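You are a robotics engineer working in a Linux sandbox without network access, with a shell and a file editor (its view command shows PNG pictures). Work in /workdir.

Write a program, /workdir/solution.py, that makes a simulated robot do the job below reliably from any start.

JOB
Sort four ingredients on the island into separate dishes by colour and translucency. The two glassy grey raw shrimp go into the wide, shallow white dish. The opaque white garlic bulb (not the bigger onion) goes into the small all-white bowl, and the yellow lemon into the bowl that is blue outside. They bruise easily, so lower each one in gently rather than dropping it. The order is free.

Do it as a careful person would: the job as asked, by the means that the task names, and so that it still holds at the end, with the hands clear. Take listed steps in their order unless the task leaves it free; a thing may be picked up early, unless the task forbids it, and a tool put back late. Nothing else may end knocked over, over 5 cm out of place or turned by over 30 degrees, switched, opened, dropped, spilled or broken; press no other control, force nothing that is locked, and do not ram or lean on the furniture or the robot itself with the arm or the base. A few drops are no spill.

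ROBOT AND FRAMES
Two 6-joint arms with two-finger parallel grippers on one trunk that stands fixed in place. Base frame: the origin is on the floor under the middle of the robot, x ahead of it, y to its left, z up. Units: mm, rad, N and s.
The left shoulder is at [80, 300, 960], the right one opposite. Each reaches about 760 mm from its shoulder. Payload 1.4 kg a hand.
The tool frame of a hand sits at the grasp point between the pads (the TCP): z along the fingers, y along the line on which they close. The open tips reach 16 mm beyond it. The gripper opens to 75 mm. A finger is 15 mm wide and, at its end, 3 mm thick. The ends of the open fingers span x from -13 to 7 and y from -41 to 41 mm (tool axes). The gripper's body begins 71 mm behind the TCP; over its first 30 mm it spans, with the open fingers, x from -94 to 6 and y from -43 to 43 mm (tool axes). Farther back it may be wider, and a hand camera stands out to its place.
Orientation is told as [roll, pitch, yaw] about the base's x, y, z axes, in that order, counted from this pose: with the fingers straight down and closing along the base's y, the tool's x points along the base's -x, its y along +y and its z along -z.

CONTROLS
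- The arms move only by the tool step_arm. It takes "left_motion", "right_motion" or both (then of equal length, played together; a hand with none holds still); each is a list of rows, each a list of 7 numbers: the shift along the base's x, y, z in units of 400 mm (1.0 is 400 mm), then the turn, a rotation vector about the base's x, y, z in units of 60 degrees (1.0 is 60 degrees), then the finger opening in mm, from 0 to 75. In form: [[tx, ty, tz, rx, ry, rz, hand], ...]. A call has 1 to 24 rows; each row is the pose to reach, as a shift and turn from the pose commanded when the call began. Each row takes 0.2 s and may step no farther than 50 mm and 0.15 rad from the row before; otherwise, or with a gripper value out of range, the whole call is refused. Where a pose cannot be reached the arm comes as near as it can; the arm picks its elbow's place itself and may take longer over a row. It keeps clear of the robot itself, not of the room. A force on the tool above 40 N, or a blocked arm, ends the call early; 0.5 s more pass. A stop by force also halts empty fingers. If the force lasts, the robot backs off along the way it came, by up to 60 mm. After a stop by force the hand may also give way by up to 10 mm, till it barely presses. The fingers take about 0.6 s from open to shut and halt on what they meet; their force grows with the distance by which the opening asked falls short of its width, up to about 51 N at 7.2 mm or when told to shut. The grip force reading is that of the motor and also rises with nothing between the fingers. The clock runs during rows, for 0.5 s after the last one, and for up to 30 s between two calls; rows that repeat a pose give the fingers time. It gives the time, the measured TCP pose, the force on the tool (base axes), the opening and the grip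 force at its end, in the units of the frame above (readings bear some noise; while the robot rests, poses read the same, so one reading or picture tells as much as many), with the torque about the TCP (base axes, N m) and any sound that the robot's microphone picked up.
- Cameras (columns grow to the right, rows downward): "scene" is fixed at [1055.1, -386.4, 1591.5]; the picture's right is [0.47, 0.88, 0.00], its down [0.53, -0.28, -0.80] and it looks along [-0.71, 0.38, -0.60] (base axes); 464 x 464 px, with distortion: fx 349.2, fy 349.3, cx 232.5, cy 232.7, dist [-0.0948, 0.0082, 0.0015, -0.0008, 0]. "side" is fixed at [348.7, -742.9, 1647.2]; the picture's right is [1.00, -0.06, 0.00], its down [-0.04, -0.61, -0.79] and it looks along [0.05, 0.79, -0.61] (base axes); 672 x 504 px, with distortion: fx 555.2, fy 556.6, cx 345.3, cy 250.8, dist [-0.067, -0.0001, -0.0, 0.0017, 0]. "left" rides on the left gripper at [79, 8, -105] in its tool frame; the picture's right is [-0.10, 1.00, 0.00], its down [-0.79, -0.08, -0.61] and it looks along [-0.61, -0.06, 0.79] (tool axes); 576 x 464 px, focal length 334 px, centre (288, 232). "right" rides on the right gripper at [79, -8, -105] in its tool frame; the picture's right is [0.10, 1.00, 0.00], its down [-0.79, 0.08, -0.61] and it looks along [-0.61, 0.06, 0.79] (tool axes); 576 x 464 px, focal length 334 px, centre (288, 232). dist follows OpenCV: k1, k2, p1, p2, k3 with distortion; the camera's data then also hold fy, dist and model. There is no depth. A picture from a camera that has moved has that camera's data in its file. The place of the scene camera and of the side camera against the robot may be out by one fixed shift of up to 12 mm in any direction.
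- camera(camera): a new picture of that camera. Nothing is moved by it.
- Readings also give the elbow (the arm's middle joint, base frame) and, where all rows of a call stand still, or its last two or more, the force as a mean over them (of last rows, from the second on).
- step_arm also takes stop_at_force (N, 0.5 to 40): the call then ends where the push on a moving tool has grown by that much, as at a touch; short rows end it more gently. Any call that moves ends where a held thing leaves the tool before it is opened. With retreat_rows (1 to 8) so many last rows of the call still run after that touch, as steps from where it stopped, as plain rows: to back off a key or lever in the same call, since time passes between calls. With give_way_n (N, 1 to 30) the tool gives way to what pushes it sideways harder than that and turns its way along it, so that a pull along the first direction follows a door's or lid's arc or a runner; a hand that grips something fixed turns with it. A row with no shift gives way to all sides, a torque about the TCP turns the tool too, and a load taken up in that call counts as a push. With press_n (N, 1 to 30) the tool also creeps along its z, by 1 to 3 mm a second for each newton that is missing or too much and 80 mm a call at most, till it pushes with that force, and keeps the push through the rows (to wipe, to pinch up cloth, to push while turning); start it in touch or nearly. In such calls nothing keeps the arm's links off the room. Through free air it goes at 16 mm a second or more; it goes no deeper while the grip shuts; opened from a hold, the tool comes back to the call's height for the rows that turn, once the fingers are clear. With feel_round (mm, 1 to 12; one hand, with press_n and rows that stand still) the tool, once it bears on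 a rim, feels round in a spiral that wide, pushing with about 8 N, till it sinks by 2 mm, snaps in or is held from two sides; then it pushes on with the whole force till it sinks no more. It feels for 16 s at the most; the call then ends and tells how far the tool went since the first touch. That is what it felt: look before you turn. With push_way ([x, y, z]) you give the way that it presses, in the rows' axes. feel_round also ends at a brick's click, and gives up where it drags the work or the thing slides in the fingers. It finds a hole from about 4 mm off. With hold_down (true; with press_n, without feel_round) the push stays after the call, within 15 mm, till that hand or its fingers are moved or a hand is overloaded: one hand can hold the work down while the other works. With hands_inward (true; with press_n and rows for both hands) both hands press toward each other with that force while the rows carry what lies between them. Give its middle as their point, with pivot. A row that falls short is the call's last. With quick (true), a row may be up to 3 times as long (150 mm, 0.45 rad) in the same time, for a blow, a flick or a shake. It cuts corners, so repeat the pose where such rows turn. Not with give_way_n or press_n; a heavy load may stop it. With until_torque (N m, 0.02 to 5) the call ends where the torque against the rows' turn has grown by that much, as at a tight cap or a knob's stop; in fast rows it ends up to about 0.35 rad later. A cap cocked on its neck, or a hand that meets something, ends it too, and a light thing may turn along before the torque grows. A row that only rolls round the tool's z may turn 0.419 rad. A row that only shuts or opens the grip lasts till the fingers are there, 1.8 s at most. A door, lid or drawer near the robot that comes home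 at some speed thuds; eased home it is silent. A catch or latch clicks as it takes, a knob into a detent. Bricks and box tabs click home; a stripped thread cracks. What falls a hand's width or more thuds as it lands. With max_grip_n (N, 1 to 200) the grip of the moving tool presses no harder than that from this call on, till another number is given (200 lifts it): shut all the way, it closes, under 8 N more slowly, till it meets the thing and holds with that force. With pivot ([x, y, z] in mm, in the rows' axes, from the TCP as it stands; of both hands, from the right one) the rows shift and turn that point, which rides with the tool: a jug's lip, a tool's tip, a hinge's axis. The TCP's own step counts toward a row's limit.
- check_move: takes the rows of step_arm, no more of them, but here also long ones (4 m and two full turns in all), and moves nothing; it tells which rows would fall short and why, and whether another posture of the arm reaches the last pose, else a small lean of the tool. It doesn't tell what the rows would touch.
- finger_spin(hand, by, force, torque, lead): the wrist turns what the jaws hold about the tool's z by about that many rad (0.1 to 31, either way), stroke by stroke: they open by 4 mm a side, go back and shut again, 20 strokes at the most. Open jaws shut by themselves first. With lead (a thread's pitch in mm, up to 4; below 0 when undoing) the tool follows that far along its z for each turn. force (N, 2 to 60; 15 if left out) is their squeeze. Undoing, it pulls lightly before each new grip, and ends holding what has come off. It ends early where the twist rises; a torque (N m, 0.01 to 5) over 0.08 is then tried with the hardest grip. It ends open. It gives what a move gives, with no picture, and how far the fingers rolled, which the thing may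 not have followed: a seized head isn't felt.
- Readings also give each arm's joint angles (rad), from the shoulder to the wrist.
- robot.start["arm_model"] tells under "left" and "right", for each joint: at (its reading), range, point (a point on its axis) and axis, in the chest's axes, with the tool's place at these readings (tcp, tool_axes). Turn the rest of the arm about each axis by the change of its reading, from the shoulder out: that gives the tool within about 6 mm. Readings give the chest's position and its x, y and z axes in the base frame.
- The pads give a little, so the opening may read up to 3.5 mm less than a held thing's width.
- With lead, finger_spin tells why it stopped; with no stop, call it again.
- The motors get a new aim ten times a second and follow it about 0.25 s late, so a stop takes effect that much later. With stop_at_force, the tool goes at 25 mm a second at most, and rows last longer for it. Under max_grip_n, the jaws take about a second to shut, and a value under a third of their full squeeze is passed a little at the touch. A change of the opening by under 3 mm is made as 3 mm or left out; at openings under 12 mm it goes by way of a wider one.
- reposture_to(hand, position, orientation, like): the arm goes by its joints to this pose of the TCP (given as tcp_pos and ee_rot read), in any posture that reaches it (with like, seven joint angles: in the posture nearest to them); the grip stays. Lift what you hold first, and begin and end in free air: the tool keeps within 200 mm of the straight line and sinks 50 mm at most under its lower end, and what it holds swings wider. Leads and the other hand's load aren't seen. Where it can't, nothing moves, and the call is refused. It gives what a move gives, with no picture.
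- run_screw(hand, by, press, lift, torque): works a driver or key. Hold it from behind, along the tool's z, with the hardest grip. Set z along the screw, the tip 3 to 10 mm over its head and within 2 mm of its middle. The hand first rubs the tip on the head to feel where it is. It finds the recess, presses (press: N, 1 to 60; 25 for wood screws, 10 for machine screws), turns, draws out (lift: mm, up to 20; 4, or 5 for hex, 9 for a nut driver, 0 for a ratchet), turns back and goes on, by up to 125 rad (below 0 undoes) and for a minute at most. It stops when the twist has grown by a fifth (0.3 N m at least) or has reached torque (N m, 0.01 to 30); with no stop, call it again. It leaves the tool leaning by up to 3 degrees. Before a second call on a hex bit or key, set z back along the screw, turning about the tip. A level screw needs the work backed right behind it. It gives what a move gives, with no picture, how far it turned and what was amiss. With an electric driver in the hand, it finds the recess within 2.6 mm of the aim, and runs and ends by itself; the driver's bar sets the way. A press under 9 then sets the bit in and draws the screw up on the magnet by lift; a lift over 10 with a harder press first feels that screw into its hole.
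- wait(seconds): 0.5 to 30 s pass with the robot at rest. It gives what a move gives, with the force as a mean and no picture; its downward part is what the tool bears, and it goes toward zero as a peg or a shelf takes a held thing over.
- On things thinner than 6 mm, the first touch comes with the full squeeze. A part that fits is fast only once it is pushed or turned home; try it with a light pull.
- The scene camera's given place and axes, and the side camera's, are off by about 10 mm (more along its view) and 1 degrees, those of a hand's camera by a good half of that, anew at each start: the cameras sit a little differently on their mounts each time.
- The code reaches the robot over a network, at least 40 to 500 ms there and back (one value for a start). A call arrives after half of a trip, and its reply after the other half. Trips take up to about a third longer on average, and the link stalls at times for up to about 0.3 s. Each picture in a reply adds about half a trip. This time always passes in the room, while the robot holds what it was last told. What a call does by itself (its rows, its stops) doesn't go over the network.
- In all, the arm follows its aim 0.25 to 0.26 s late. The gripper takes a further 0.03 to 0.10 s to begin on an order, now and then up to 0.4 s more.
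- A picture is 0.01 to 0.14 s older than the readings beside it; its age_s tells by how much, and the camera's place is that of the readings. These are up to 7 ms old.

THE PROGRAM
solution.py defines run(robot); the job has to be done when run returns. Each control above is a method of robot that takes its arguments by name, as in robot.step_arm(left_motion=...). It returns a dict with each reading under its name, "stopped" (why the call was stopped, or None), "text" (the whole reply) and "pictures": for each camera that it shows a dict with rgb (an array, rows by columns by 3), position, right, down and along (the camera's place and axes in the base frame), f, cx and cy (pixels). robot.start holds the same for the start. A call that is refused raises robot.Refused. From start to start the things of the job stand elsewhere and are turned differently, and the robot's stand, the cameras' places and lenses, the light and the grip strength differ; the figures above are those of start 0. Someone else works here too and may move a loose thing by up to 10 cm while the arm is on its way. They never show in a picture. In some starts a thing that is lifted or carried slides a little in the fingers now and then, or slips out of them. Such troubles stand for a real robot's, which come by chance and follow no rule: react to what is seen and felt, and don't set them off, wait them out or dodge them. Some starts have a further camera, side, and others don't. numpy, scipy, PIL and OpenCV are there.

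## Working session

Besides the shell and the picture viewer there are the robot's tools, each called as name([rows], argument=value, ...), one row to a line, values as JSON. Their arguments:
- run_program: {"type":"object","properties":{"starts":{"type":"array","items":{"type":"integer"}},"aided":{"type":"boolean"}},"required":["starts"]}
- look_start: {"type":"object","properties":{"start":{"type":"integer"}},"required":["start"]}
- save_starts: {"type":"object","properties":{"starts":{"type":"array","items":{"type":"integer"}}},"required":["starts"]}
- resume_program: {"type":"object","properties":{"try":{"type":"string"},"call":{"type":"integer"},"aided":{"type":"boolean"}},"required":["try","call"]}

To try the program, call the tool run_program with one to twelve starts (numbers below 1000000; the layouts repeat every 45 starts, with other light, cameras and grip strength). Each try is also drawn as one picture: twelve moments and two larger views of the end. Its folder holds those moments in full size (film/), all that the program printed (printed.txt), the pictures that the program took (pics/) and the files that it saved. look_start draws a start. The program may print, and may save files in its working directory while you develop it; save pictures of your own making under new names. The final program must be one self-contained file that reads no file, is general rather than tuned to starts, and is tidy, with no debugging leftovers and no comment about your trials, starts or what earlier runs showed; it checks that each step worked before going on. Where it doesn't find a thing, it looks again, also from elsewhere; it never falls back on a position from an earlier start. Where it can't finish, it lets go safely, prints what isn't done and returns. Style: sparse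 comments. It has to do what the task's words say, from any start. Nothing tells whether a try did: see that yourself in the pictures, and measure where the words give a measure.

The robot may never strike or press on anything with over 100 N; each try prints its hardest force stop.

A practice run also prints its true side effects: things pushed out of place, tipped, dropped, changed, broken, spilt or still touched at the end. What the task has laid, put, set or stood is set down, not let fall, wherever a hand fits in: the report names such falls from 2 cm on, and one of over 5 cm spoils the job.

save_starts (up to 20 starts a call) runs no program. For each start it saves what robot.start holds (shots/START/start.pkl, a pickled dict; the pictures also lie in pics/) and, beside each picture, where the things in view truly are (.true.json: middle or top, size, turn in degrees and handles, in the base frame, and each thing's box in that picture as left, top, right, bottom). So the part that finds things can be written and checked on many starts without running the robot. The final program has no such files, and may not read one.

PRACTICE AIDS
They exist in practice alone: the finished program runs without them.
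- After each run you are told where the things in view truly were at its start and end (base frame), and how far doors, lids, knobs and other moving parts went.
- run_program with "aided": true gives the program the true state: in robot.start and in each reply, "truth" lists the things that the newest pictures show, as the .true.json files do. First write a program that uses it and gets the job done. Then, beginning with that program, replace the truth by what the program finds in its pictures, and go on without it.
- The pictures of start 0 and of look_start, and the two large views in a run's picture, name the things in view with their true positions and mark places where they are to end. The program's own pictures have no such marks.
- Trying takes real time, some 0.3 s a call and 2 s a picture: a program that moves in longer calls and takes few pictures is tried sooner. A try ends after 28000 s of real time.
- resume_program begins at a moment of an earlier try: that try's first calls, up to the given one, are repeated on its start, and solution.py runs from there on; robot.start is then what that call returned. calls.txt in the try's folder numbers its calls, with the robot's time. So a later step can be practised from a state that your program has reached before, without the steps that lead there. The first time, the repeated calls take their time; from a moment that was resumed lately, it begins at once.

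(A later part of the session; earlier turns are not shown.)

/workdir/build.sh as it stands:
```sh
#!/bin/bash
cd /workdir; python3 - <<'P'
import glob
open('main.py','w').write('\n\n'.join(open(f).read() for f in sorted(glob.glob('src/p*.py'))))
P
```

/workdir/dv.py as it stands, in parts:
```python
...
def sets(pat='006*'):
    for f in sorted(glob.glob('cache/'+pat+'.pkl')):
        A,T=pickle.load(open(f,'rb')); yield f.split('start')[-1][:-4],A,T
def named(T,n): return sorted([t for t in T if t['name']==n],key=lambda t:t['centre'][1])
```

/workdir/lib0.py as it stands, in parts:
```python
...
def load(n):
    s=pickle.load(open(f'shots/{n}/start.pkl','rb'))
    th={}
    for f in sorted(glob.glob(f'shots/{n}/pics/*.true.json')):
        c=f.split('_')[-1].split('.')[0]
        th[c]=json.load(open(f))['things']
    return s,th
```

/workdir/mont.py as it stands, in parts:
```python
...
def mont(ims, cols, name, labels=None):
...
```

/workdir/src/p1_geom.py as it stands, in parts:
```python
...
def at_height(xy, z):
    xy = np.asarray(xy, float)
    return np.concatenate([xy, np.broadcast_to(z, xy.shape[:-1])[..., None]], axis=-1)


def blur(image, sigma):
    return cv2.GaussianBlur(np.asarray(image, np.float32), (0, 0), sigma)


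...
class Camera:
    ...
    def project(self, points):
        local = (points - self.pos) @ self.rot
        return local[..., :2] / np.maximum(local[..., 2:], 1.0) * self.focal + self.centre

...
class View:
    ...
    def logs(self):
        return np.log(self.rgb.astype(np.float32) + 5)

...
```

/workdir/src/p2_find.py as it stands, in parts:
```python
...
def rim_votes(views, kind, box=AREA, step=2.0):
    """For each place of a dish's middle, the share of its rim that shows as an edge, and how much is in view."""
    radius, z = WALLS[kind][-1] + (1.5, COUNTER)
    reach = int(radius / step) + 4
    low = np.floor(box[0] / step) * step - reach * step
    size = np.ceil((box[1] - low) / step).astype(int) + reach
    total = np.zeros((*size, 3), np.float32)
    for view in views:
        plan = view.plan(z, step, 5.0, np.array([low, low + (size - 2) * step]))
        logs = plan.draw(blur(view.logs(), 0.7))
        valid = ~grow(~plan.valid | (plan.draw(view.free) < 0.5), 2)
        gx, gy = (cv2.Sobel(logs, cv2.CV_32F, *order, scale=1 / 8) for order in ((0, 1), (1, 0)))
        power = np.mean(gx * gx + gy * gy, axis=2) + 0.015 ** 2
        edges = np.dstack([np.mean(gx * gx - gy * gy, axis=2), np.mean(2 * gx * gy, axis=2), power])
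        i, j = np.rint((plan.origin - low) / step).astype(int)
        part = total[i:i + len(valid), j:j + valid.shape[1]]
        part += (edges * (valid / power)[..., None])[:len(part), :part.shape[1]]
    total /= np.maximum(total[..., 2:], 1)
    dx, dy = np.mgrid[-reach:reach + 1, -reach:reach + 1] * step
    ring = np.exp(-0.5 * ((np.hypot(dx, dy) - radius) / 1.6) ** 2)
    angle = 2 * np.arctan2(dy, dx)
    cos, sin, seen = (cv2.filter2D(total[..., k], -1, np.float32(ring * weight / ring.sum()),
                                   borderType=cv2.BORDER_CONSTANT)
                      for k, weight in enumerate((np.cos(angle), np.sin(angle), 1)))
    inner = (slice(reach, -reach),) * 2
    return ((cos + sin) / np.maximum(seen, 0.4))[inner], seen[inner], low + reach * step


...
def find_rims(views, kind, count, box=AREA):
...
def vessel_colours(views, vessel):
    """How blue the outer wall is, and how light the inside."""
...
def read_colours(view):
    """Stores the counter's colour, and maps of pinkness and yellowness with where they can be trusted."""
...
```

```bash
cd /workdir && for f in kin.py mot.py dv.py t_reg.py t_prep.py t_ves.py solution.py mont.py viz.py lib0.py; do echo "=== $f"; cat $f; done
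```

```text
=== kin.py
import numpy as np
from scipy.spatial.transform import Rotation as Rot
DOWN = np.diag([-1.0, 1.0, -1.0])
def rpy2R(r): return Rot.from_euler('xyz', r).as_matrix() @ DOWN
def R2rpy(R): return Rot.from_matrix(R @ DOWN).as_euler('xyz')
def rv(v): return Rot.from_rotvec(v).as_matrix()
def tovec(R): return Rot.from_matrix(R).as_rotvec()
def ori(yaw, pitch, roll=0.0):
    return rv([0,0,yaw]) @ rv([0,-pitch,0]) @ DOWN @ rv([0,0,roll])
class Kin:
    def __init__(s, start, hand):
        m = start['arm_model'][hand]
        s.idx=[0,1,3,4,5,6]
        s.q0=np.array(m['at'])[s.idx]; s.rng=np.array(m['range'])[s.idx]
        c=np.array(start['chest position'])
        s.pt=np.array(m['point'])[s.idx]+c; s.ax=np.array(m['axis'])[s.idx]; s.ax/=np.linalg.norm(s.ax,axis=1)[:,None]
        s.p0=np.array(m['tcp'])+c; s.R0=Rot.from_matrix(np.array(m['tool_axes']).T).as_matrix()
    def fk(s,q,jac=False):
        R=np.eye(3); t=np.zeros(3); A=[];P=[]
        for i in range(6):
            A.append(R@s.ax[i]); P.append(R@s.pt[i]+t)
            Ri=rv(s.ax[i]*(q[i]-s.q0[i]))
            t=t+R@(s.pt[i]-Ri@s.pt[i]); R=R@Ri
        p=R@s.p0+t
        if jac:
            A=np.array(A);P=np.array(P)
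            return p,R@s.R0,np.vstack([np.cross(A,p-P).T,A.T]),P
        return p,R@s.R0
    def ik(s,p,R,q=None,n=60):
        q=np.array(s.q0 if q is None else q,float)
        W=np.array([1,1,1,200,200,200.])
        for _ in range(n):
            pp,RR,J,_P=s.fk(q,True)
            e=np.r_[p-pp,tovec(R@RR.T)]*W
            if np.linalg.norm(e)<0.2: break
            J=J*W[:,None]
            d=np.linalg.solve(J.T@J+100*np.eye(6),J.T@e)
            d*=min(1,0.3/max(1e-9,abs(d).max()))
            q=np.clip(q+d,s.rng[:,0],s.rng[:,1])
        return q,np.linalg.norm(e)
=== mot.py
from kin import *
import pickle, time
D=np.radians
class Bot:
    def __init__(s,robot):
        s.r=robot; s.st=dict(robot.start); s.k={h:Kin(robot.start,h) for h in ('left','right')}
        s.cmd={h:s.pose(h) for h in s.k}; s.grip={h:75 for h in s.k}; s.log=[]; s.pics=[]
    def pose(s,h): return np.array(s.st[h+'_tcp_pos']), rpy2R(s.st[h+'_ee_rot'])
    def q(s,h): return np.array(s.st[h+'_joint angles'])[[0,1,3,4,5,6]]
    def rows(s,h,poses):
        p0,R0=s.cmd[h]
        return [list((p-p0)/400)+list(tovec(R@R0.T)/D(60))+[s.grip[h]] for p,R in poses]
    def play(s,paths,verbose=True,**kw):
        n=max(len(v) for v in paths.values())
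        paths={h:v+[v[-1]]*(n-len(v)) for h,v in paths.items()}
        for i in range(0,n,24):
            r=s.r.step_arm(**{h+'_motion':s.rows(h,v[i:i+24]) for h,v in paths.items()},**kw)
            s.st.update(r); r.pop('truth',None)
            for h,v in paths.items():
                s.cmd[h]=v[i:i+24][-1]
                p,R=s.pose(h)
                if verbose: print(h[0],round(r['clock'],1),np.round(s.cmd[h][0]),'err',np.round(p-s.cmd[h][0],1),np.round(np.degrees(tovec(R@s.cmd[h][1].T)),1),'F',r[h+'_ft_force'],'gap',r[h+'_finger_gap'],r[h+'_grasp_force'], r['stopped'] or '', [v for k,v in r.items() if k.startswith(h+' hand')])
            s.log.append((dict(s.cmd),r))
        return r
    def jpath(s,h,p,R,step=30):
        k=s.k[h]
        qa,_=k.ik(*s.cmd[h],s.q(h)); qb,e=k.ik(np.array(p,float),R,qa)
        if e>1: print('unreachable',h,p,e)
        for n in range(1,100):
            P=[s.cmd[h]]+[k.fk(qa+(qb-qa)*(i+1)/n) for i in range(n)]
            if all(np.linalg.norm(a[0]-b[0])<step and np.linalg.norm(tovec(a[1]@b[1].T))<0.12 for a,b in zip(P,P[1:])): break
        return P[1:]
    def lpath(s,h,p,R,step=25):
        p0,R0=s.cmd[h]; d=np.array(p)-p0; w=tovec(R@R0.T)
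        n=int(max(np.linalg.norm(d)/step,np.linalg.norm(w)/0.1))+1
        return [(p0+d*(i+1)/n, rv(w*(i+1)/n)@R0) for i in range(n)]
    def go(s,goals,**kw): return s.play({h:s.jpath(h,*g) for h,g in goals.items()},**kw)
    def line(s,goals,step=25,**kw): return s.play({h:s.lpath(h,*g,step) for h,g in goals.items()},**kw)
    def look(s,c,tag=''):
        r=s.r.camera(camera=c); p=dict(r['pictures'][c]); p['cam']=c; p['tag']=tag; p['truth']=r.get('truth')
        if c in s.k: p['pose']=s.pose(c); p['q']=s.q(c); p['gap']=s.st[c+'_finger_gap']
        s.pics.append(p); return p
    def save(s):
        pickle.dump(dict(start=s.r.start,log=s.log,pics=s.pics),open('log.pkl','wb'))
=== dv.py
from main import *
from mont import mont
import pickle,glob,time,sys
def sets(pat='006*'):
    for f in sorted(glob.glob('cache/'+pat+'.pkl')):
        A,T=pickle.load(open(f,'rb')); yield f.split('start')[-1][:-4],A,T
def named(T,n): return sorted([t for t in T if t['name']==n],key=lambda t:t['centre'][1])
=== t_reg.py
from main import *
import pickle,glob,time,sys
from kin import rpy2R
def build(d):
    L=pickle.load(open(d+'/log.pkl','rb')); s=L['start']
    ch={h:Chain(s['arm_model'][h],np.array(s['chest position'])) for h in HANDS}
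    A=Atlas(); t=time.time()
    for p in L['pics']:
        if p['cam'] in HANDS:
            v=View(p,p['cam'],ch[p['cam']],p['q'],p['gap']); v.pose=p['pose']; A.add(v)
    t1=time.time()-t; A.relink()
    e=np.concatenate([np.linalg.norm(transfer(A.views[a].camera,A.views[b].camera,u,w)[0],axis=1) for a,b,u,w in A.links])
    print(d,'t',round(t1,1),round(time.time()-t,1),'n',len(e),'med',np.median(e).round(2),'out',np.mean(e>2).round(3),[v.matched for v in A.views])
    for h in HANDS:
        V=[v for v in A.views if v.hand==h]; p,R=V[0].pose; c=V[0].read
        tips=p+(TIP*[[1,-1,1],[1,1,1]])@R.T
        u=fingertip_pixels(V,c.project(tips))
        r=least_squares(lambda m:(c.project(tips-R@m)-u).ravel(),np.zeros(3))
        x=A.errors(h)*SPREAD
        print('   ',h,'tipshift',r.x.round(1),'res',abs(r.fun).max().round(1),'mount',x[10:13].round(1),np.degrees(x[13:16]).round(1),'dq',np.degrees(x[:10]).round(1),'base',x[16:].round(1))
    truth={}
    for p in [s]+L['pics']:
        for t in p['truth']: truth[(t['name'],tuple(t['centre']))]=t
    return A,list(truth.values()),s
if __name__=='__main__':
    import os; os.makedirs('cache',exist_ok=True)
    for d in sorted(glob.glob('runs/00[56]_*')):
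        A,T,s=build(d)
        for v in A.views: v.speckles=v.cover=None
        pickle.dump((A,T),open('cache/'+d.split('/')[1]+'.pkl','wb'))
=== t_prep.py
from dv import *
for f in sorted(glob.glob('cache/*.pkl')):
    A,T=pickle.load(open(f,'rb'))
    for h in HANDS:
        V=[v for v in A.views if v.hand==h]; p,R=V[0].pose; c=V[0].read
        tips=p+(TIP*[[1,-1,1],[1,1,1]])@R.T
        u=fingertip_pixels(V,c.project(tips))
        m=least_squares(lambda m:(c.project(tips-R@m)-u).ravel(),np.zeros(3)).x
        Rct=c.rot.T@R; pct=c.rot.T@(p-R@m-c.pos)
        for v in V:
            mask_gripper(v,v.camera.pos+v.camera.rot@pct,v.camera.rot@Rct); v.cues=None
    pickle.dump((A,T),open(f,'wb'))
=== t_ves.py
from dv import *
ims=[]
for n,A,T in sets():
    for v in A.views: read_colours(v)
    t=time.time()
    out=[]
    for kind,name in (('dish','shrimp dish'),('bowl','cereal bowl')):
        for r in find_rims(A.views,kind,4):
            d=min((r.xy-t_['centre'][:2] for t_ in named(T,name)),key=np.linalg.norm)
            c=vessel_colours(A.views,r)
            out.append(f"{kind} {r.score:.2f} {d.round(1) if np.linalg.norm(d)<30 else 'X'+str(r.xy.round())} {None if c is None else np.round(c,2)}")
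    print(n,round(time.time()-t,1),' | '.join(out))
    v=A.views[9]; ims.append(np.where(v.free[...,None],v.rgb,v.rgb//2+[[[100,0,0]]]).astype(np.uint8))
mont(ims[:3],3,'view/a.png')
=== solution.py
import sys; sys.path.insert(0,'/workdir')
from mot import *
def run(robot):
    b=Bot(robot); H=('left','right'); sg={'left':1,'right':-1}
    b.line({h:(b.cmd[h][0]*[1,1,0]+[0,0,1020],ori(0,D(6))) for h in H},verbose=False)
    for (x,y,z,a,pit) in [(280,320,1080,20,20),(280,220,1080,-5,20),(290,120,1080,-15,20),(380,120,1100,-15,24),(380,230,1100,0,22),(380,330,1100,20,22),(480,300,1100,10,28),(480,160,1100,-15,30)]:
        b.go({h:(np.array([x,y*sg[h],z]),ori(D(a)*sg[h],D(pit))) for h in H},verbose=False)
        for h in H: b.look(h)
    b.go({h:(np.array([260,300*sg[h],1080]),ori(0,D(22))) for h in H},verbose=False)
    b.look('scene')
    b.save()
=== mont.py
from lib0 import *
import cv2, sys
def mont(ims, cols, name, labels=None):
    h=max(i.shape[0] for i in ims); w=max(i.shape[1] for i in ims)
    rows=(len(ims)+cols-1)//cols
    M=np.zeros((rows*h,cols*w,3),np.uint8)
    for k,i in enumerate(ims):
        if i.ndim==2: i=np.dstack([i]*3)
        i=np.ascontiguousarray(i).copy()
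        if labels: cv2.putText(i,str(labels[k]),(4,16),0,0.55,(255,255,0),2)
        M[k//cols*h:k//cols*h+i.shape[0],k%cols*w:k%cols*w+i.shape[1]]=i
    cv2.imwrite(name,M[...,::-1])
=== viz.py
from mont import *
from kin import *
class Cam:
    def __init__(s,p):
        s.p=np.array(p['position'],float); s.R=Rot.from_matrix(np.array([p['right'],p['down'],p['along']]).T).as_matrix()
        s.f=p['f']; s.fy=p.get('fy',p['f']); s.c=np.array([p['cx'],p['cy']]); s.d=np.array(p.get('dist',np.zeros(5)),float)
    def proj(s,X):
        Y=(np.asarray(X,float)-s.p)@s.R; z=np.maximum(Y[...,2],1e-3); x=Y[...,0]/z;y=Y[...,1]/z
        r2=np.minimum(x*x+y*y,3); k1,k2,p1,p2,k3=s.d; k=1+k1*r2+k2*r2*r2
        return np.stack([(x*k+2*p1*x*y+p2*(r2+2*x*x))*s.f+s.c[0],(y*k+p1*(r2+2*y*y)+2*p2*x*y)*s.fy+s.c[1]],-1)
def circ(c,r,z,n=60):
    a=np.linspace(0,2*np.pi,n,endpoint=False); return np.c_[c[0]+r*np.cos(a),c[1]+r*np.sin(a),np.full(n,z)]
def overlay(p,things,cam=None):
    im=p['rgb'].copy(); cam=cam or Cam(p)
    for t in things:
        c=t['centre']
        if t['name'] in('cereal bowl','shrimp dish'): P=circ(c,t['size'][0]/2,t['foot_top_z'][1])
        elif t['name'] in ('lemon','garlic bulb','peeled shrimp','lid'): P=np.array([c])
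        else: continue
        for u in cam.proj(P):
            if abs(u).max()<2000: cv2.circle(im,(int(u[0]),int(u[1])),1 if len(P)>1 else 3,(255,0,0),-1)
    return im
=== lib0.py
import pickle, json, glob, os, numpy as np
def load(n):
    s=pickle.load(open(f'shots/{n}/start.pkl','rb'))
    th={}
    for f in sorted(glob.glob(f'shots/{n}/pics/*.true.json')):
        c=f.split('_')[-1].split('.')[0]
        th[c]=json.load(open(f))['things']
    return s,th
```

```bash
cd /workdir && cat > t_v.py <<'E'
from dv import *
for n,A,T in sets('006_start14'):
    mont([v.rgb for v in A.views[4:16]],4,'view/a.png',labels=[f'{i+4}{v.hand[0]}' for i,v in enumerate(A.views[4:16])])
    for t in T: print({k:v for k,v in t.items()})
E
python3 t_v.py | cut -c1-260
```

```text
{'name': 'garlic bulb', 'centre': [454.0, -326.0, 936.0], 'size': [56.0, 56.0, 51.0], 'yaw': -158.0, 'tilt': 0, 'foot_top_z': [910.0, 961.0]}
{'name': 'cereal bowl', 'centre': [622.0, -230.0, 944.0], 'size': [150.0, 148.0, 68.0], 'yaw': -73.0, 'tilt': 0, 'foot_top_z': [910.0, 978.0]}
{'name': 'lemon', 'centre': [553.0, 186.0, 938.0], 'size': [84.0, 58.0, 57.0], 'yaw': 16.0, 'tilt': 0, 'foot_top_z': [910.0, 967.0]}
{'name': 'cereal bowl', 'centre': [780.0, 224.0, 944.0], 'size': [150.0, 148.0, 68.0], 'yaw': 152.0, 'tilt': 0, 'foot_top_z': [910.0, 978.0]}
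{'name': 'peeled shrimp', 'centre': [454.0, -156.0, 916.0], 'size': [48.0, 31.0, 13.0], 'yaw': 118.0, 'tilt': 4, 'foot_top_z': [907.0, 924.0]}
{'name': 'shrimp dish', 'centre': [520.0, 0.0, 932.0], 'size': [224.0, 224.0, 43.0], 'yaw': 180.0, 'tilt': 0, 'foot_top_z': [910.0, 953.0]}
{'name': 'peeled shrimp', 'centre': [414.0, 190.0, 916.0], 'size': [46.0, 31.0, 13.0], 'yaw': 138.0, 'tilt': 4, 'foot_top_z': [907.0, 924.0]}
{'name': 'oregano jar', 'centre': [540.0, -480.0, 960.0], 'size': [43.0, 43.0, 100.0], 'yaw': 90.0, 'tilt': 0, 'foot_top_z': [910.0, 1010.0]}
{'name': 'lid', 'centre': [540.0, -480.0, 1004.0], 'size': [39.0, 39.0, 18.0], 'yaw': 90.0, 'tilt': 0, 'foot_top_z': [995.0, 1013.0]}
{'name': 'paprika jar', 'centre': [510.0, -550.0, 960.0], 'size': [43.0, 43.0, 100.0], 'yaw': 90.0, 'tilt': 0, 'foot_top_z': [910.0, 1010.0]}
{'name': 'lid', 'centre': [510.0, -550.0, 1004.0], 'size': [39.0, 39.0, 18.0], 'yaw': 90.0, 'tilt': 0, 'foot_top_z': [995.0, 1013.0]}
{'name': 'salt shaker', 'centre': [530.0, -620.0, 954.0], 'size': [42.0, 42.0, 88.0], 'yaw': 90.0, 'tilt': 0, 'foot_top_z': [910.0, 998.0]}
{'name': 'pepper mill', 'centre': [480.0, -700.0, 1000.0], 'size': [56.0, 56.0, 180.0], 'yaw': 90.0, 'tilt': 0, 'foot_top_z': [910.0, 1090.0]}
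{'name': 'bamboo chopping board', 'centre': [671.0, 572.0, 915.0], 'size': [380.0, 280.0, 11.0], 'yaw': 93.0, 'tilt': 0, 'foot_top_z': [910.0, 921.0]}
{'name': 'glass lid', 'centre': [765.0, -570.0, 949.0], 'size': [230.0, 230.0, 78.0], 'yaw': 115.0, 'tilt': 0, 'foot_top_z': [910.0, 988.0], 'handles': [[765.0, -570.0, 980.0]]}
```

View /workdir/view/a.png

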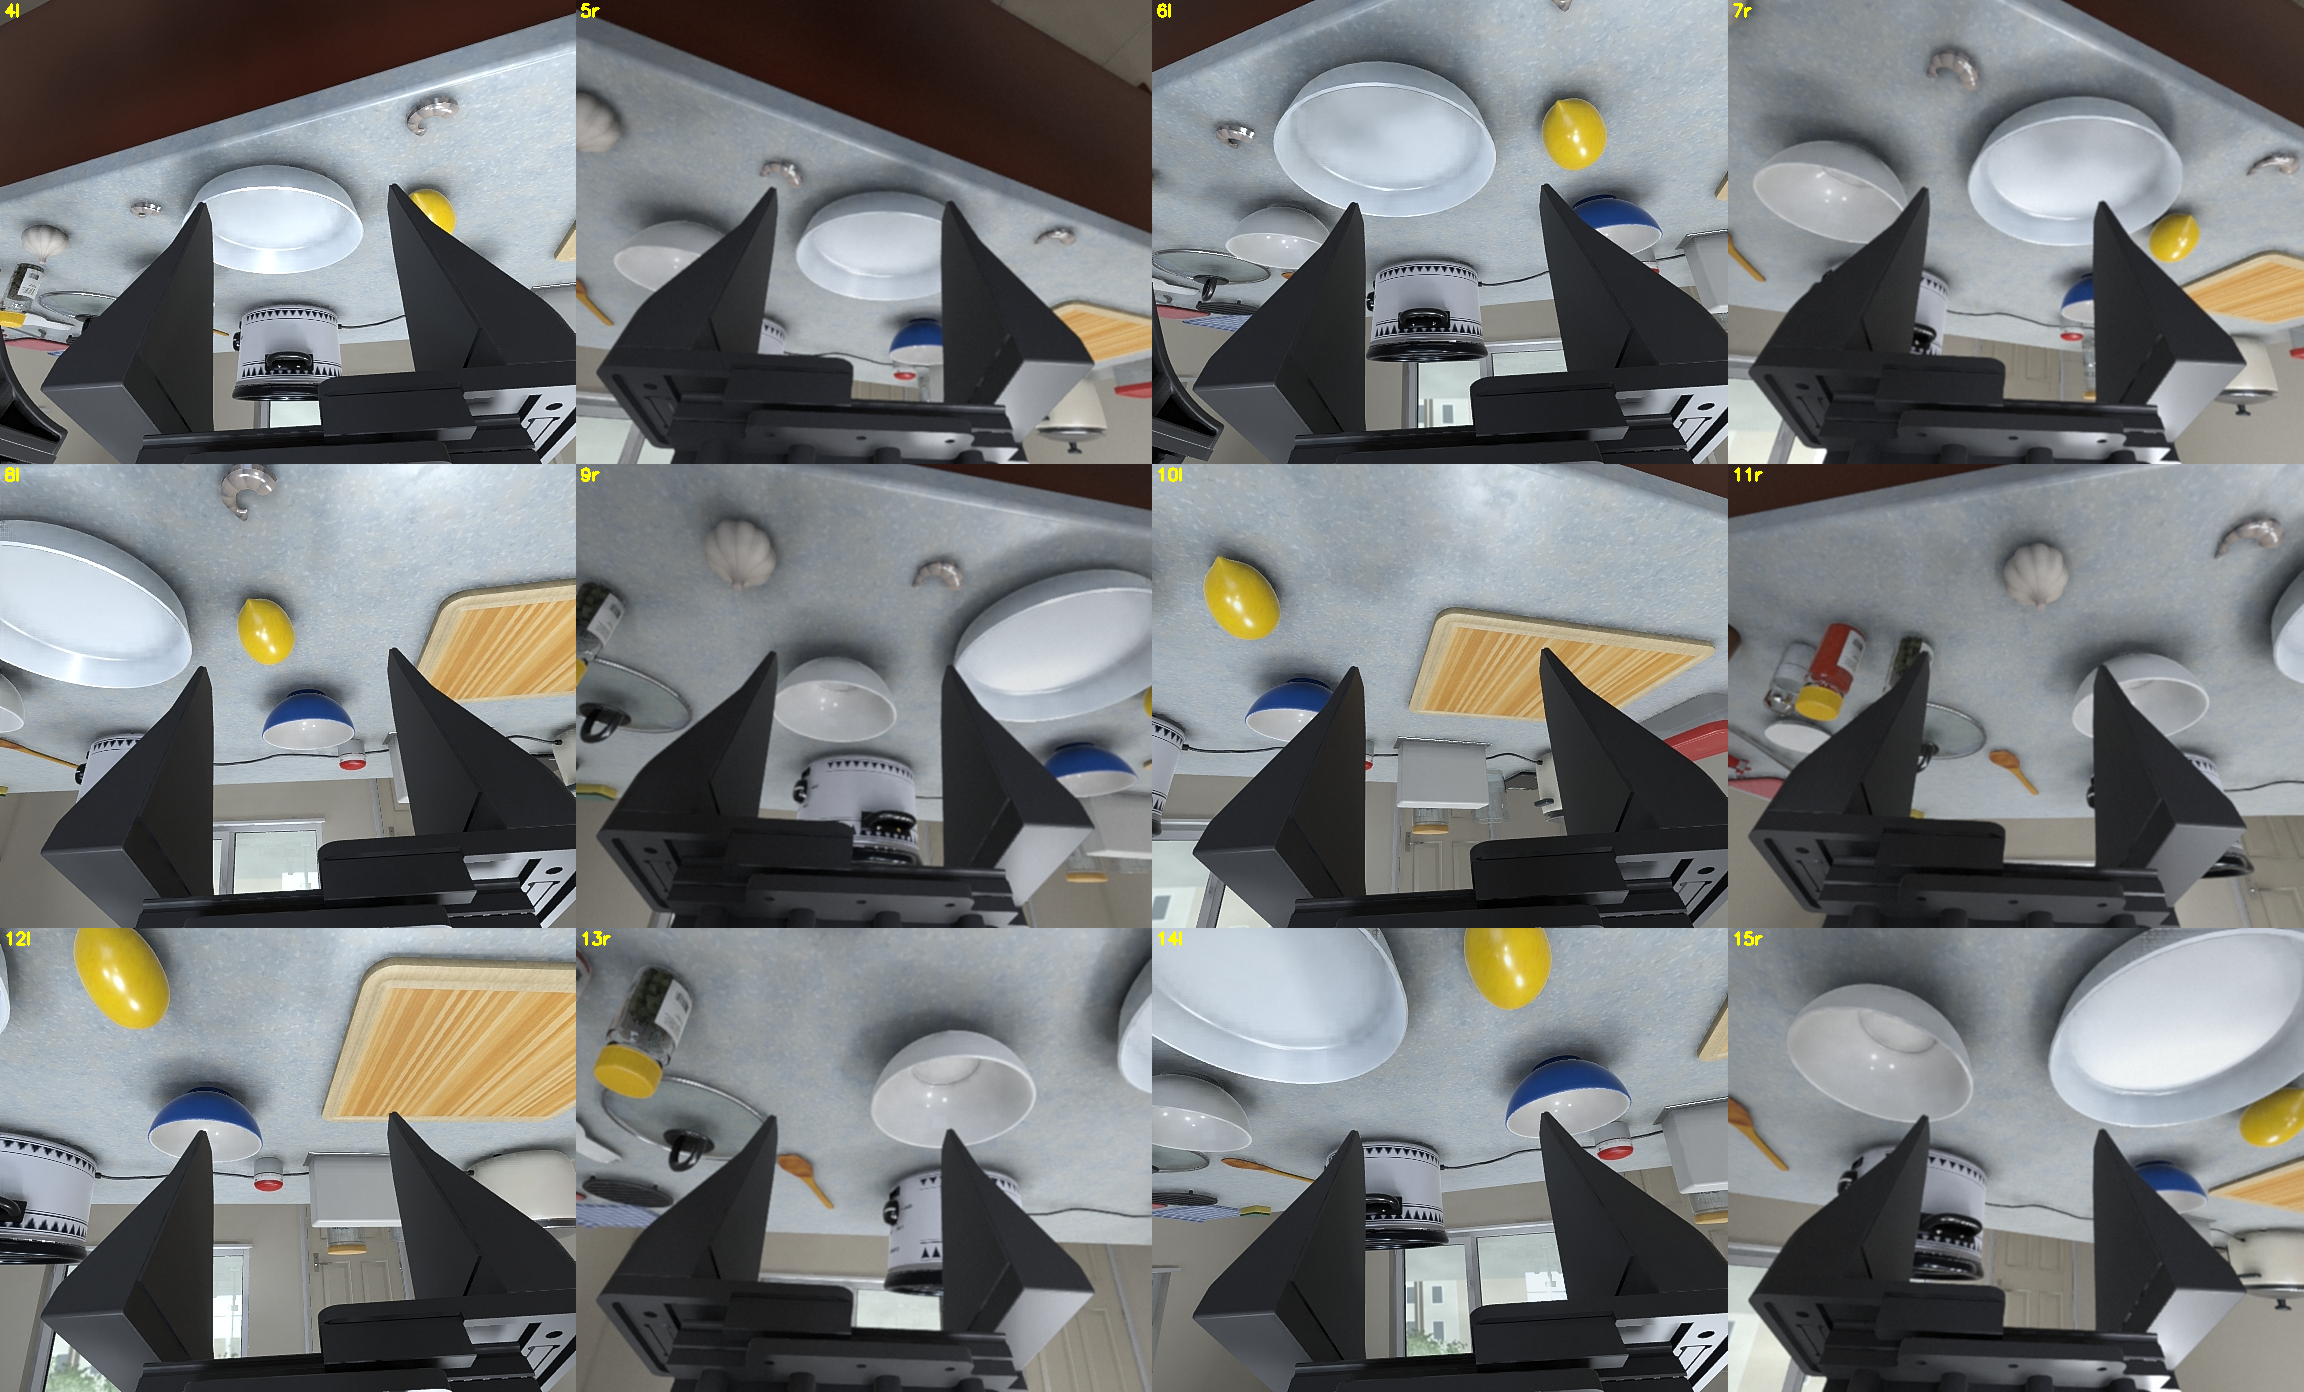

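```bash
cd /workdir && python3 - <<'E'
import re
s=open('src/p2_find.py').read()
s=s.replace("""    return ((cos + sin) / np.maximum(seen, 0.4))[inner], seen[inner], low + reach * step""","""    return ((cos + sin) / np.maximum(seen, 0.8))[inner], seen[inner], low + reach * step""")
open('src/p2_find.py','w').write(s)
E
./build.sh; cat > t_ves.py <<'E'
from dv import *
def rim_fit(view, vessel):
    ring=vessel.ring(vessel.radius,vessel.top,72)
    loc=(ring-view.camera.pos)@view.camera.rot
    px=view.camera.project(ring); 
    nxt=np.roll(px,-1,0)-np.roll(px,1,0); n=np.c_[nxt[:,1],-nxt[:,0]]; n/=np.linalg.norm(n,axis=1,keepdims=True)+1e-6
    u,v=np.rint(px).astype(int).T
    H,W=view.free.shape
    ok=(loc[:,2]>30)&(u>3)&(u<W-4)&(v>3)&(v<H-4)
    ok[ok]=view.free[v[ok],u[ok]]
    sight=view.camera.pos-at_height(vessel.xy,vessel.top)
    if sight[2]/np.linalg.norm(sight)<0.33: return np.full(72,np.nan)
    if not hasattr(view,'g'):
        l=blur(view.logs(),0.7); view.g=[cv2.Sobel(l,cv2.CV_32F,*o,scale=1/8) for o in ((1,0),(0,1))]
    out=np.full(72,np.nan)
    a=[];b=[]
    for d in (-1.5,0,1.5):
        uu,vv=np.rint(px[ok]+d*n[ok]).astype(int).T
        gx,gy=view.g[0][vv,uu],view.g[1][vv,uu]
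        a.append(((gx*n[ok,:1]+gy*n[ok,1:])**2).mean(1)); b.append(((-gx*n[ok,1:]+gy*n[ok,:1])**2).mean(1))
    a=np.mean(a,0);b=np.mean(b,0)
    out[ok]=(a-3*b)/(a+3*b+0.008**2)
    return out
import warnings; warnings.simplefilter('ignore')
for n,A,T in sets():
    for v in A.views: read_colours(v)
    t=time.time()
    out=[]
    for kind,name in (('dish','shrimp dish'),('bowl','cereal bowl')):
        for r in find_rims(A.views,kind,4):
            d=min((r.xy-t_['centre'][:2] for t_ in named(T,name)),key=np.linalg.norm)
            c=vessel_colours(A.views,r)
            f=np.array([rim_fit(v,r) for v in A.views]); m=np.nanmean(f,0)
            out.append(f"{kind} {r.score:.2f} {'OK' if np.linalg.norm(d)<30 else 'X'+str(r.xy.round())} {None if c is None else np.round(c,2)} fit {np.nanmean(m):.2f} cov {np.mean(~np.isnan(m)):.2f}")
    print(n,round(time.time()-t,1),'\n    '.join(['']+out))
E
python3 t_ves.py
```

```text
14 1.3 
    dish 0.65 OK [0.06 0.2 ] fit 0.82 cov 1.00
    dish 0.45 X[ 912. -194.] [ 0.01 -0.03] fit 0.02 cov 0.86
    dish 0.42 X[ 712. -721.] [-0.01 -0.1 ] fit 0.27 cov 0.82
    dish 0.37 X[ 659. -554.] [-0.02 -0.32] fit 0.32 cov 0.92
    bowl 0.81 X[795. 196.] [1.08 0.01] fit 0.82 cov 1.00
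    bowl 0.77 OK [0.   0.08] fit 0.91 cov 1.00
    bowl 0.39 X[862. 684.] [-0.02 -0.11] fit nan cov 0.00
    bowl 0.36 X[552. 558.] [-0.63 -0.25] fit 0.21 cov 0.88
17 1.1 
    dish 0.67 OK [0.06 0.16] fit 0.73 cov 1.00
    dish 0.38 X[858. -61.] [0.01 0.01] fit 0.10 cov 1.00
    dish 0.36 X[542. 648.] [-0.03 -0.54] fit 0.36 cov 0.82
    dish 0.33 X[560. 547.] [-0.3  -0.52] fit 0.11 cov 0.94
    bowl 0.81 OK [0.01 0.09] fit 0.90 cov 1.00
    bowl 0.66 OK [ 1.   -0.02] fit 0.69 cov 1.00
    bowl 0.39 X[ 626. -754.] [-0.01 -0.37] fit nan cov 0.00
    bowl 0.33 X[376. 122.] [0.05 0.16] fit 0.15 cov 1.00
22 1.6 
    dish 0.68 OK [0.07 0.22] fit 0.79 cov 1.00
    dish 0.41 X[ 864. -176.] [ 0.01 -0.05] fit 0.11 cov 0.93
    dish 0.35 X[ 668. -706.] [0.01 0.  ] fit 0.14 cov 0.94
    dish 0.32 X[ 641. -528.] [-0.02 -0.2 ] fit 0.20 cov 1.00
    bowl 0.76 OK [0.02 0.09] fit 0.88 cov 1.00
    bowl 0.75 OK [1.09 0.04] fit 0.83 cov 1.00
    bowl 0.40 X[ 831. -728.] [ 0.02 -0.89] fit nan cov 0.00
    bowl 0.38 X[ 616. -510.] [-0.   -0.21] fit 0.26 cov 1.00
3 1.1 
    dish 0.68 OK [0.06 0.2 ] fit 0.81 cov 1.00
    dish 0.49 X[ 852. -186.] [ 0.01 -0.11] fit 0.16 cov 1.00
    dish 0.41 X[ 684. -716.] [-0.   -0.02] fit 0.17 cov 0.93
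    dish 0.40 X[ 648. -550.] [-0.01 -0.25] fit 0.39 cov 1.00
    bowl 0.78 OK [0.88 0.03] fit 0.83 cov 1.00
    bowl 0.75 OK [0.   0.07] fit 0.89 cov 1.00
    bowl 0.49 X[792. 708.] [-0.03 -0.08] fit nan cov 0.00
    bowl 0.42 X[ 632. -521.] [-0.   -0.23] fit 0.42 cov 1.00
35 1.2 
    dish 0.64 OK [0.05 0.22] fit 0.71 cov 1.00
    dish 0.44 X[ 842. -274.] [ 0.02 -0.04] fit 0.09 cov 0.90
    dish 0.38 X[ 607. -650.] [-0.03 -0.32] fit 0.30 cov 0.94
    dish 0.36 X[900. 662.] [-0.   -0.31] fit nan cov 0.00
    bowl 0.75 OK [1.14 0.08] fit 0.80 cov 1.00
    bowl 0.71 OK [0.01 0.08] fit 0.85 cov 1.00
    bowl 0.49 X[808. 608.] [-0.02 -0.26] fit nan cov 0.00
    bowl 0.44 X[ 574. -773.] [-1.31  0.16] fit 0.71 cov 0.50
37 1.0 
    dish 0.67 OK [0.08 0.22] fit 0.81 cov 1.00
    dish 0.36 X[702. 568.] [-0.32 -0.49] fit 0.29 cov 0.79
    dish 0.35 X[ 770. -484.] [-0.03 -0.25] fit 0.14 cov 1.00
    dish 0.33 X[700. 486.] [-0.03 -0.47] fit 0.04 cov 0.86
    bowl 0.80 OK [0.01 0.07] fit 0.91 cov 1.00
    bowl 0.77 OK [0.99 0.04] fit 0.76 cov 1.00
    bowl 0.39 X[ 714. -468.] [-0.02 -0.21] fit 0.23 cov 1.00
    bowl 0.31 X[ 876. -138.] [ 0.  -0.1] fit nan cov 0.00
41 1.5 
    dish 0.65 OK [0.07 0.2 ] fit 0.79 cov 1.00
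    dish 0.48 X[ 681. -679.] [-0.01 -0.28] fit 0.37 cov 0.82
    dish 0.40 X[ 918. -302.] [ 0.02 -0.07] fit 0.27 cov 0.81
    dish 0.27 X[588. 436.] [-0.04 -0.46] fit 0.03 cov 1.00
    bowl 0.76 OK [0.02 0.12] fit 0.90 cov 0.88
    bowl 0.74 OK [1.1  0.06] fit 0.76 cov 1.00
    bowl 0.37 X[ 663. -611.] [-0.03 -0.24] fit 0.54 cov 0.62
    bowl 0.35 X[ 628. -666.] [ 0.01 -0.68] fit 0.18 cov 0.71
5 1.1 
    dish 0.69 OK [0.04 0.16] fit 0.70 cov 1.00
    dish 0.31 X[814. 112.] [ 0.02 -0.07] fit 0.07 cov 0.89
    dish 0.29 X[ 600. -504.] [-0.01 -0.04] fit 0.07 cov 0.96
    dish 0.29 X[ 876. -534.] [ 0.   -0.98] fit nan cov 0.00
    bowl 0.81 OK [0.95 0.09] fit 0.82 cov 0.83
    bowl 0.78 OK [0.01 0.05] fit 0.88 cov 1.00
    bowl 0.60 X[ 796. -522.] [ 0.01 -0.97] fit nan cov 0.00
    bowl 0.47 X[342. 250.] [0.02 0.19] fit 0.22 cov 1.00
56 1.1 
    dish 0.64 OK [0.07 0.23] fit 0.77 cov 1.00
    dish 0.48 X[ 916. -209.] [ 0.01 -0.05] fit 0.07 cov 0.90
    dish 0.37 X[ 688. -582.] [-0.02 -0.25] fit 0.50 cov 0.74
    dish 0.30 X[606. 532.] [-0.35 -0.5 ] fit 0.18 cov 1.00
    bowl 0.77 OK [-0.    0.14] fit 0.91 cov 1.00
    bowl 0.76 OK [0.96 0.07] fit 0.81 cov 1.00
    bowl 0.47 X[ 657. -533.] [-0.   -0.26] fit 0.51 cov 1.00
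    bowl 0.42 X[842. 686.] [-0.03 -0.13] fit nan cov 0.00
6 1.1 
    dish 0.62 OK [0.07 0.18] fit 0.74 cov 1.00
    dish 0.45 X[ 882. -156.] [ 0.01 -0.06] fit 0.08 cov 0.86
    dish 0.33 X[ 735. -684.] [-0.02  0.02] fit 0.07 cov 0.58
    dish 0.31 X[ 680. -523.] [-0.03 -0.25] fit 0.27 cov 0.97
    bowl 0.74 OK [0.01 0.06] fit 0.89 cov 1.00
    bowl 0.70 OK [ 0.97 -0.02] fit 0.70 cov 0.92
    bowl 0.39 X[816. 728.] [-0.04 -0.14] fit nan cov 0.00
    bowl 0.39 X[ 818. -174.] [ 0.03 -0.07] fit 0.10 cov 0.78
```

```bash
cd /workdir && cat > t_lay.py <<'E'
from lib0 import *
import collections
best=collections.defaultdict(list)
rows=[]
for n in range(45):
    m=n if os.path.exists(f'shots/{n}/start.pkl') else n+45
    s,th=load(m); T={}
    for c in th.values():
        for t in c: T[(t['name'],tuple(t['centre']))]=t
    T=list(T.values())
    ours=[t for t in T if t['name'] in('garlic bulb','lemon','peeled shrimp','cereal bowl','shrimp dish')]
    for a in ours:
        for b in T:
            if b in ours or b['foot_top_z'][1]<925 or b['foot_top_z'][0]>1100: continue
            d=np.array(b['centre'][:2])-a['centre'][:2]
            best[(a['name'],b['name'])].append((round(np.linalg.norm(d)-min(b['size'][:2])/2),n,tuple(d.astype(int).tolist()),b['foot_top_z'][1]))
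    r=lambda t:round(min(np.hypot(t['centre'][0]-80,t['centre'][1]-y) for y in(300,-300)))
    rows.append(f"{n}: "+' '.join(f"{t['name'][:2]}({t['centre'][0]:.0f},{t['centre'][1]:.0f})r{r(t)}" for t in sorted(ours,key=lambda t:(t['name'],t['centre'][1]))))
for k,v in sorted(best.items()):
    v.sort()
    if v[0][0]<200: print(k,v[:5])
print('\n'.join(rows))
E
python3 t_lay.py
```

```text
('cereal bowl', 'lid') [(149, 39, (-62, -157), 1013.0), (170, 10, (-99, -161), 1013.0), (175, 44, (-69, -182), 1013.0), (184, 29, (-121, -163), 1013.0), (185, 9, (-107, -174), 1013.0)]
('cereal bowl', 'oregano jar') [(147, 39, (-62, -157), 1010.0), (168, 10, (-99, -161), 1010.0), (173, 44, (-69, -182), 1010.0), (182, 29, (-121, -163), 1010.0), (183, 9, (-107, -174), 1010.0)]
('garlic bulb', 'lid') [(61, 28, (18, -78), 1013.0), (66, 22, (-6, -85), 1013.0), (70, 19, (39, -80), 1013.0), (79, 3, (-4, -98), 1013.0), (87, 35, (100, -36), 1013.0)]
('garlic bulb', 'oregano jar') [(59, 28, (18, -78), 1010.0), (64, 22, (-6, -85), 1010.0), (68, 19, (39, -80), 1010.0), (77, 3, (-4, -98), 1010.0), (85, 35, (100, -36), 1010.0)]
('garlic bulb', 'paprika jar') [(106, 35, (70, -106), 1010.0), (125, 2, (82, -121), 1010.0), (127, 28, (-12, -148), 1010.0), (129, 19, (9, -150), 1010.0), (131, 4, (98, -117), 1010.0)]
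('garlic bulb', 'salt shaker') [(177, 35, (90, -176), 998.0), (196, 2, (102, -191), 998.0), (197, 28, (8, -218), 998.0), (200, 4, (118, -187), 998.0), (201, 19, (29, -220), 998.0)]
('peeled shrimp', 'lid') [(166, 5, (33, -183), 1013.0), (168, 25, (19, -187), 1013.0), (179, 37, (105, -169), 1013.0), (183, 15, (13, -202), 1013.0), (200, 23, (36, -217), 1013.0)]
('peeled shrimp', 'oregano jar') [(164, 5, (33, -183), 1010.0), (166, 25, (19, -187), 1010.0), (177, 37, (105, -169), 1010.0), (181, 15, (13, -202), 1010.0), (198, 23, (36, -217), 1010.0)]
0: ce(550,-160)r490 ce(615,278)r535 ga(369,-267)r291 le(450,244)r374 pe(413,-172)r357 pe(361,250)r285 sh(420,50)r422
1: ce(597,-286)r517 ce(742,196)r670 ga(365,-258)r288 le(372,277)r293 pe(416,-156)r366 pe(473,275)r394 sh(429,2)r459
2: ce(611,-279)r531 ce(709,156)r645 ga(378,-429)r325 le(540,253)r462 pe(371,-268)r293 pe(359,282)r280 sh(456,46)r454
3: ce(561,-282)r481 ce(585,200)r515 ga(494,-432)r435 le(362,274)r283 pe(382,-283)r302 pe(410,159)r359 sh(470,-50)r463
4: ce(645,-100)r599 ce(707,465)r648 ga(362,-233)r290 le(369,523)r365 pe(476,11)r490 pe(460,429)r401 sh(502,201)r433
5: ce(570,19)r565 ce(676,415)r607 ga(393,-123)r360 le(341,565)r372 pe(407,-47)r413 pe(407,447)r359 sh(420,250)r344
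6: ce(620,-250)r542 ce(782,212)r707 ga(477,-280)r398 le(428,334)r350 pe(458,-189)r394 pe(414,207)r347 sh(520,0)r533
7: ce(662,-209)r589 ce(678,269)r599 ga(493,-202)r424 le(498,343)r420 pe(403,-250)r327 pe(452,205)r384 sh(520,50)r506
8: ce(597,-140)r541 ce(723,304)r643 ga(482,-272)r403 le(374,529)r373 pe(445,-132)r402 pe(480,255)r403 sh(519,81)r491
9: ce(647,-256)r569 ce(684,276)r604 ga(506,-254)r428 le(436,454)r388 pe(474,-150)r422 pe(410,240)r335 sh(540,4)r547
10: ce(639,-269)r560 ce(725,291)r645 ga(441,-294)r361 le(432,469)r390 pe(451,-134)r406 pe(484,221)r412 sh(520,50)r506
11: ce(665,-321)r585 ce(620,179)r553 ga(523,-211)r452 le(450,334)r372 pe(416,-310)r336 pe(426,97)r401 sh(520,-50)r506
12: ce(617,-176)r551 ce(741,277)r661 ga(413,-199)r348 le(521,311)r441 pe(437,-113)r403 pe(367,271)r288 sh(445,65)r434
13: ce(657,-227)r582 ce(670,269)r591 ga(433,-263)r355 le(461,259)r383 pe(453,-170)r395 pe(477,167)r419 sh(520,0)r533
14: ce(622,-230)r547 ce(780,224)r704 ga(454,-326)r375 le(553,186)r487 pe(454,-156)r401 pe(414,190)r352 sh(520,0)r533
15: ce(664,-177)r597 ce(778,246)r700 ga(438,-308)r358 le(421,350)r345 pe(527,-228)r453 pe(549,333)r470 sh(520,50)r506
16: ce(662,-261)r583 ce(702,240)r625 ga(448,-315)r368 le(444,329)r365 pe(435,-205)r367 pe(491,224)r418 sh(500,10)r510
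17: ce(626,-171)r561 ce(725,263)r646 ga(451,-197)r385 le(521,419)r457 pe(437,-110)r404 pe(506,339)r428 sh(451,100)r421
18: ce(673,-295)r593 ce(701,213)r627 ga(526,-289)r446 le(427,264)r349 pe(411,-255)r334 pe(481,107)r445 sh(520,-50)r506
19: ce(637,-186)r569 ce(703,313)r623 ga(501,-350)r424 le(426,466)r384 pe(498,-168)r438 pe(464,241)r389 sh(520,50)r506
20: ce(599,-350)r521 ce(679,151)r617 ga(402,-485)r371 le(406,274)r327 pe(371,-313)r291 pe(478,180)r416 sh(535,-93)r500
21: ce(626,-304)r546 ce(710,200)r638 ga(373,-220)r304 le(450,163)r395 pe(475,-218)r403 pe(373,100)r355 sh(556,-44)r540
22: ce(596,-267)r517 ce(683,217)r609 ga(496,-395)r427 le(394,297)r314 pe(359,-204)r295 pe(519,279)r440 sh(555,-60)r532
23: ce(684,-144)r624 ce(669,359)r592 ga(422,-142)r377 le(427,555)r431 pe(504,-113)r463 pe(493,459)r443 sh(520,150)r465
24: ce(664,-430)r598 ce(684,81)r642 ga(430,-457)r384 le(417,209)r349 pe(495,-381)r423 pe(563,81)r530 sh(552,-136)r500
25: ce(666,-270)r587 ce(632,286)r552 ga(427,-228)r354 le(443,325)r364 pe(521,-293)r441 pe(544,172)r481 sh(520,0)r533
26: ce(646,-343)r568 ce(617,104)r572 ga(505,-466)r456 le(389,278)r310 pe(490,-287)r410 pe(370,197)r308 sh(470,-100)r438
27: ce(607,-338)r528 ce(675,125)r620 ga(442,-448)r391 le(401,225)r330 pe(387,-270)r308 pe(469,53)r461 sh(470,-100)r438
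28: ce(672,-232)r596 ce(775,227)r699 ga(522,-352)r445 le(470,484)r431 pe(498,-110)r459 pe(520,246)r443 sh(520,50)r506
29: ce(661,-317)r581 ce(758,156)r693 ga(459,-220)r387 le(430,381)r359 pe(407,-305)r327 pe(453,156)r400 sh(520,0)r533
30: ce(613,-160)r551 ce(659,275)r580 ga(420,-314)r340 le(460,423)r399 pe(422,-135)r380 pe(465,354)r389 sh(520,50)r506
31: ce(709,-259)r630 ce(709,241)r632 ga(498,-363)r423 le(497,405)r430 pe(479,-239)r404 pe(484,249)r407 sh(538,-5)r545
32: ce(615,-319)r535 ce(703,187)r633 ga(410,-415)r349 le(405,262)r327 pe(376,-226)r305 pe(381,96)r364 sh(561,-78)r530
33: ce(626,-236)r550 ce(693,302)r613 ga(456,-254)r379 le(506,338)r428 pe(469,-175)r409 pe(490,216)r419 sh(520,50)r506
34: ce(594,-157)r534 ce(738,342)r659 ga(358,-166)r309 le(483,403)r416 pe(460,-62)r448 pe(588,289)r508 sh(441,106)r410
35: ce(562,-329)r483 ce(711,98)r663 ga(390,-544)r395 le(429,181)r369 pe(393,-321)r314 pe(578,123)r529 sh(470,-100)r438
36: ce(605,-291)r525 ce(602,221)r528 ga(436,-325)r357 le(424,235)r350 pe(453,-200)r386 pe(435,120)r398 sh(470,-50)r463
37: ce(716,-185)r646 ce(724,309)r644 ga(526,-156)r469 le(549,415)r483 pe(535,-261)r457 pe(525,274)r446 sh(644,40)r621
38: ce(717,-253)r639 ce(721,208)r648 ga(510,-322)r431 le(484,296)r404 pe(472,-170)r413 pe(496,206)r426 sh(570,0)r575
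39: ce(552,-323)r473 ce(649,272)r570 ga(405,-290)r325 le(473,287)r393 pe(583,-183)r516 pe(407,155)r358 sh(497,-2)r513
40: ce(611,-157)r550 ce(705,343)r626 ga(390,-228)r318 le(399,505)r379 pe(437,-101)r409 pe(496,299)r416 sh(499,105)r462
41: ce(661,-456)r602 ce(745,53)r709 ga(497,-519)r471 le(449,209)r380 pe(507,-376)r434 pe(591,83)r555 sh(498,-128)r452
42: ce(667,-247)r589 ce(643,273)r564 ga(515,-234)r440 le(459,461)r412 pe(589,-117)r541 pe(407,299)r327 sh(520,50)r506
43: ce(662,-135)r605 ce(739,330)r660 ga(450,-238)r375 le(445,545)r440 pe(486,-81)r461 pe(465,387)r395 sh(506,151)r451
44: ce(659,-298)r579 ce(711,248)r633 ga(526,-335)r447 le(497,328)r418 pe(460,-264)r382 pe(475,217)r404 sh(570,0)r575
```

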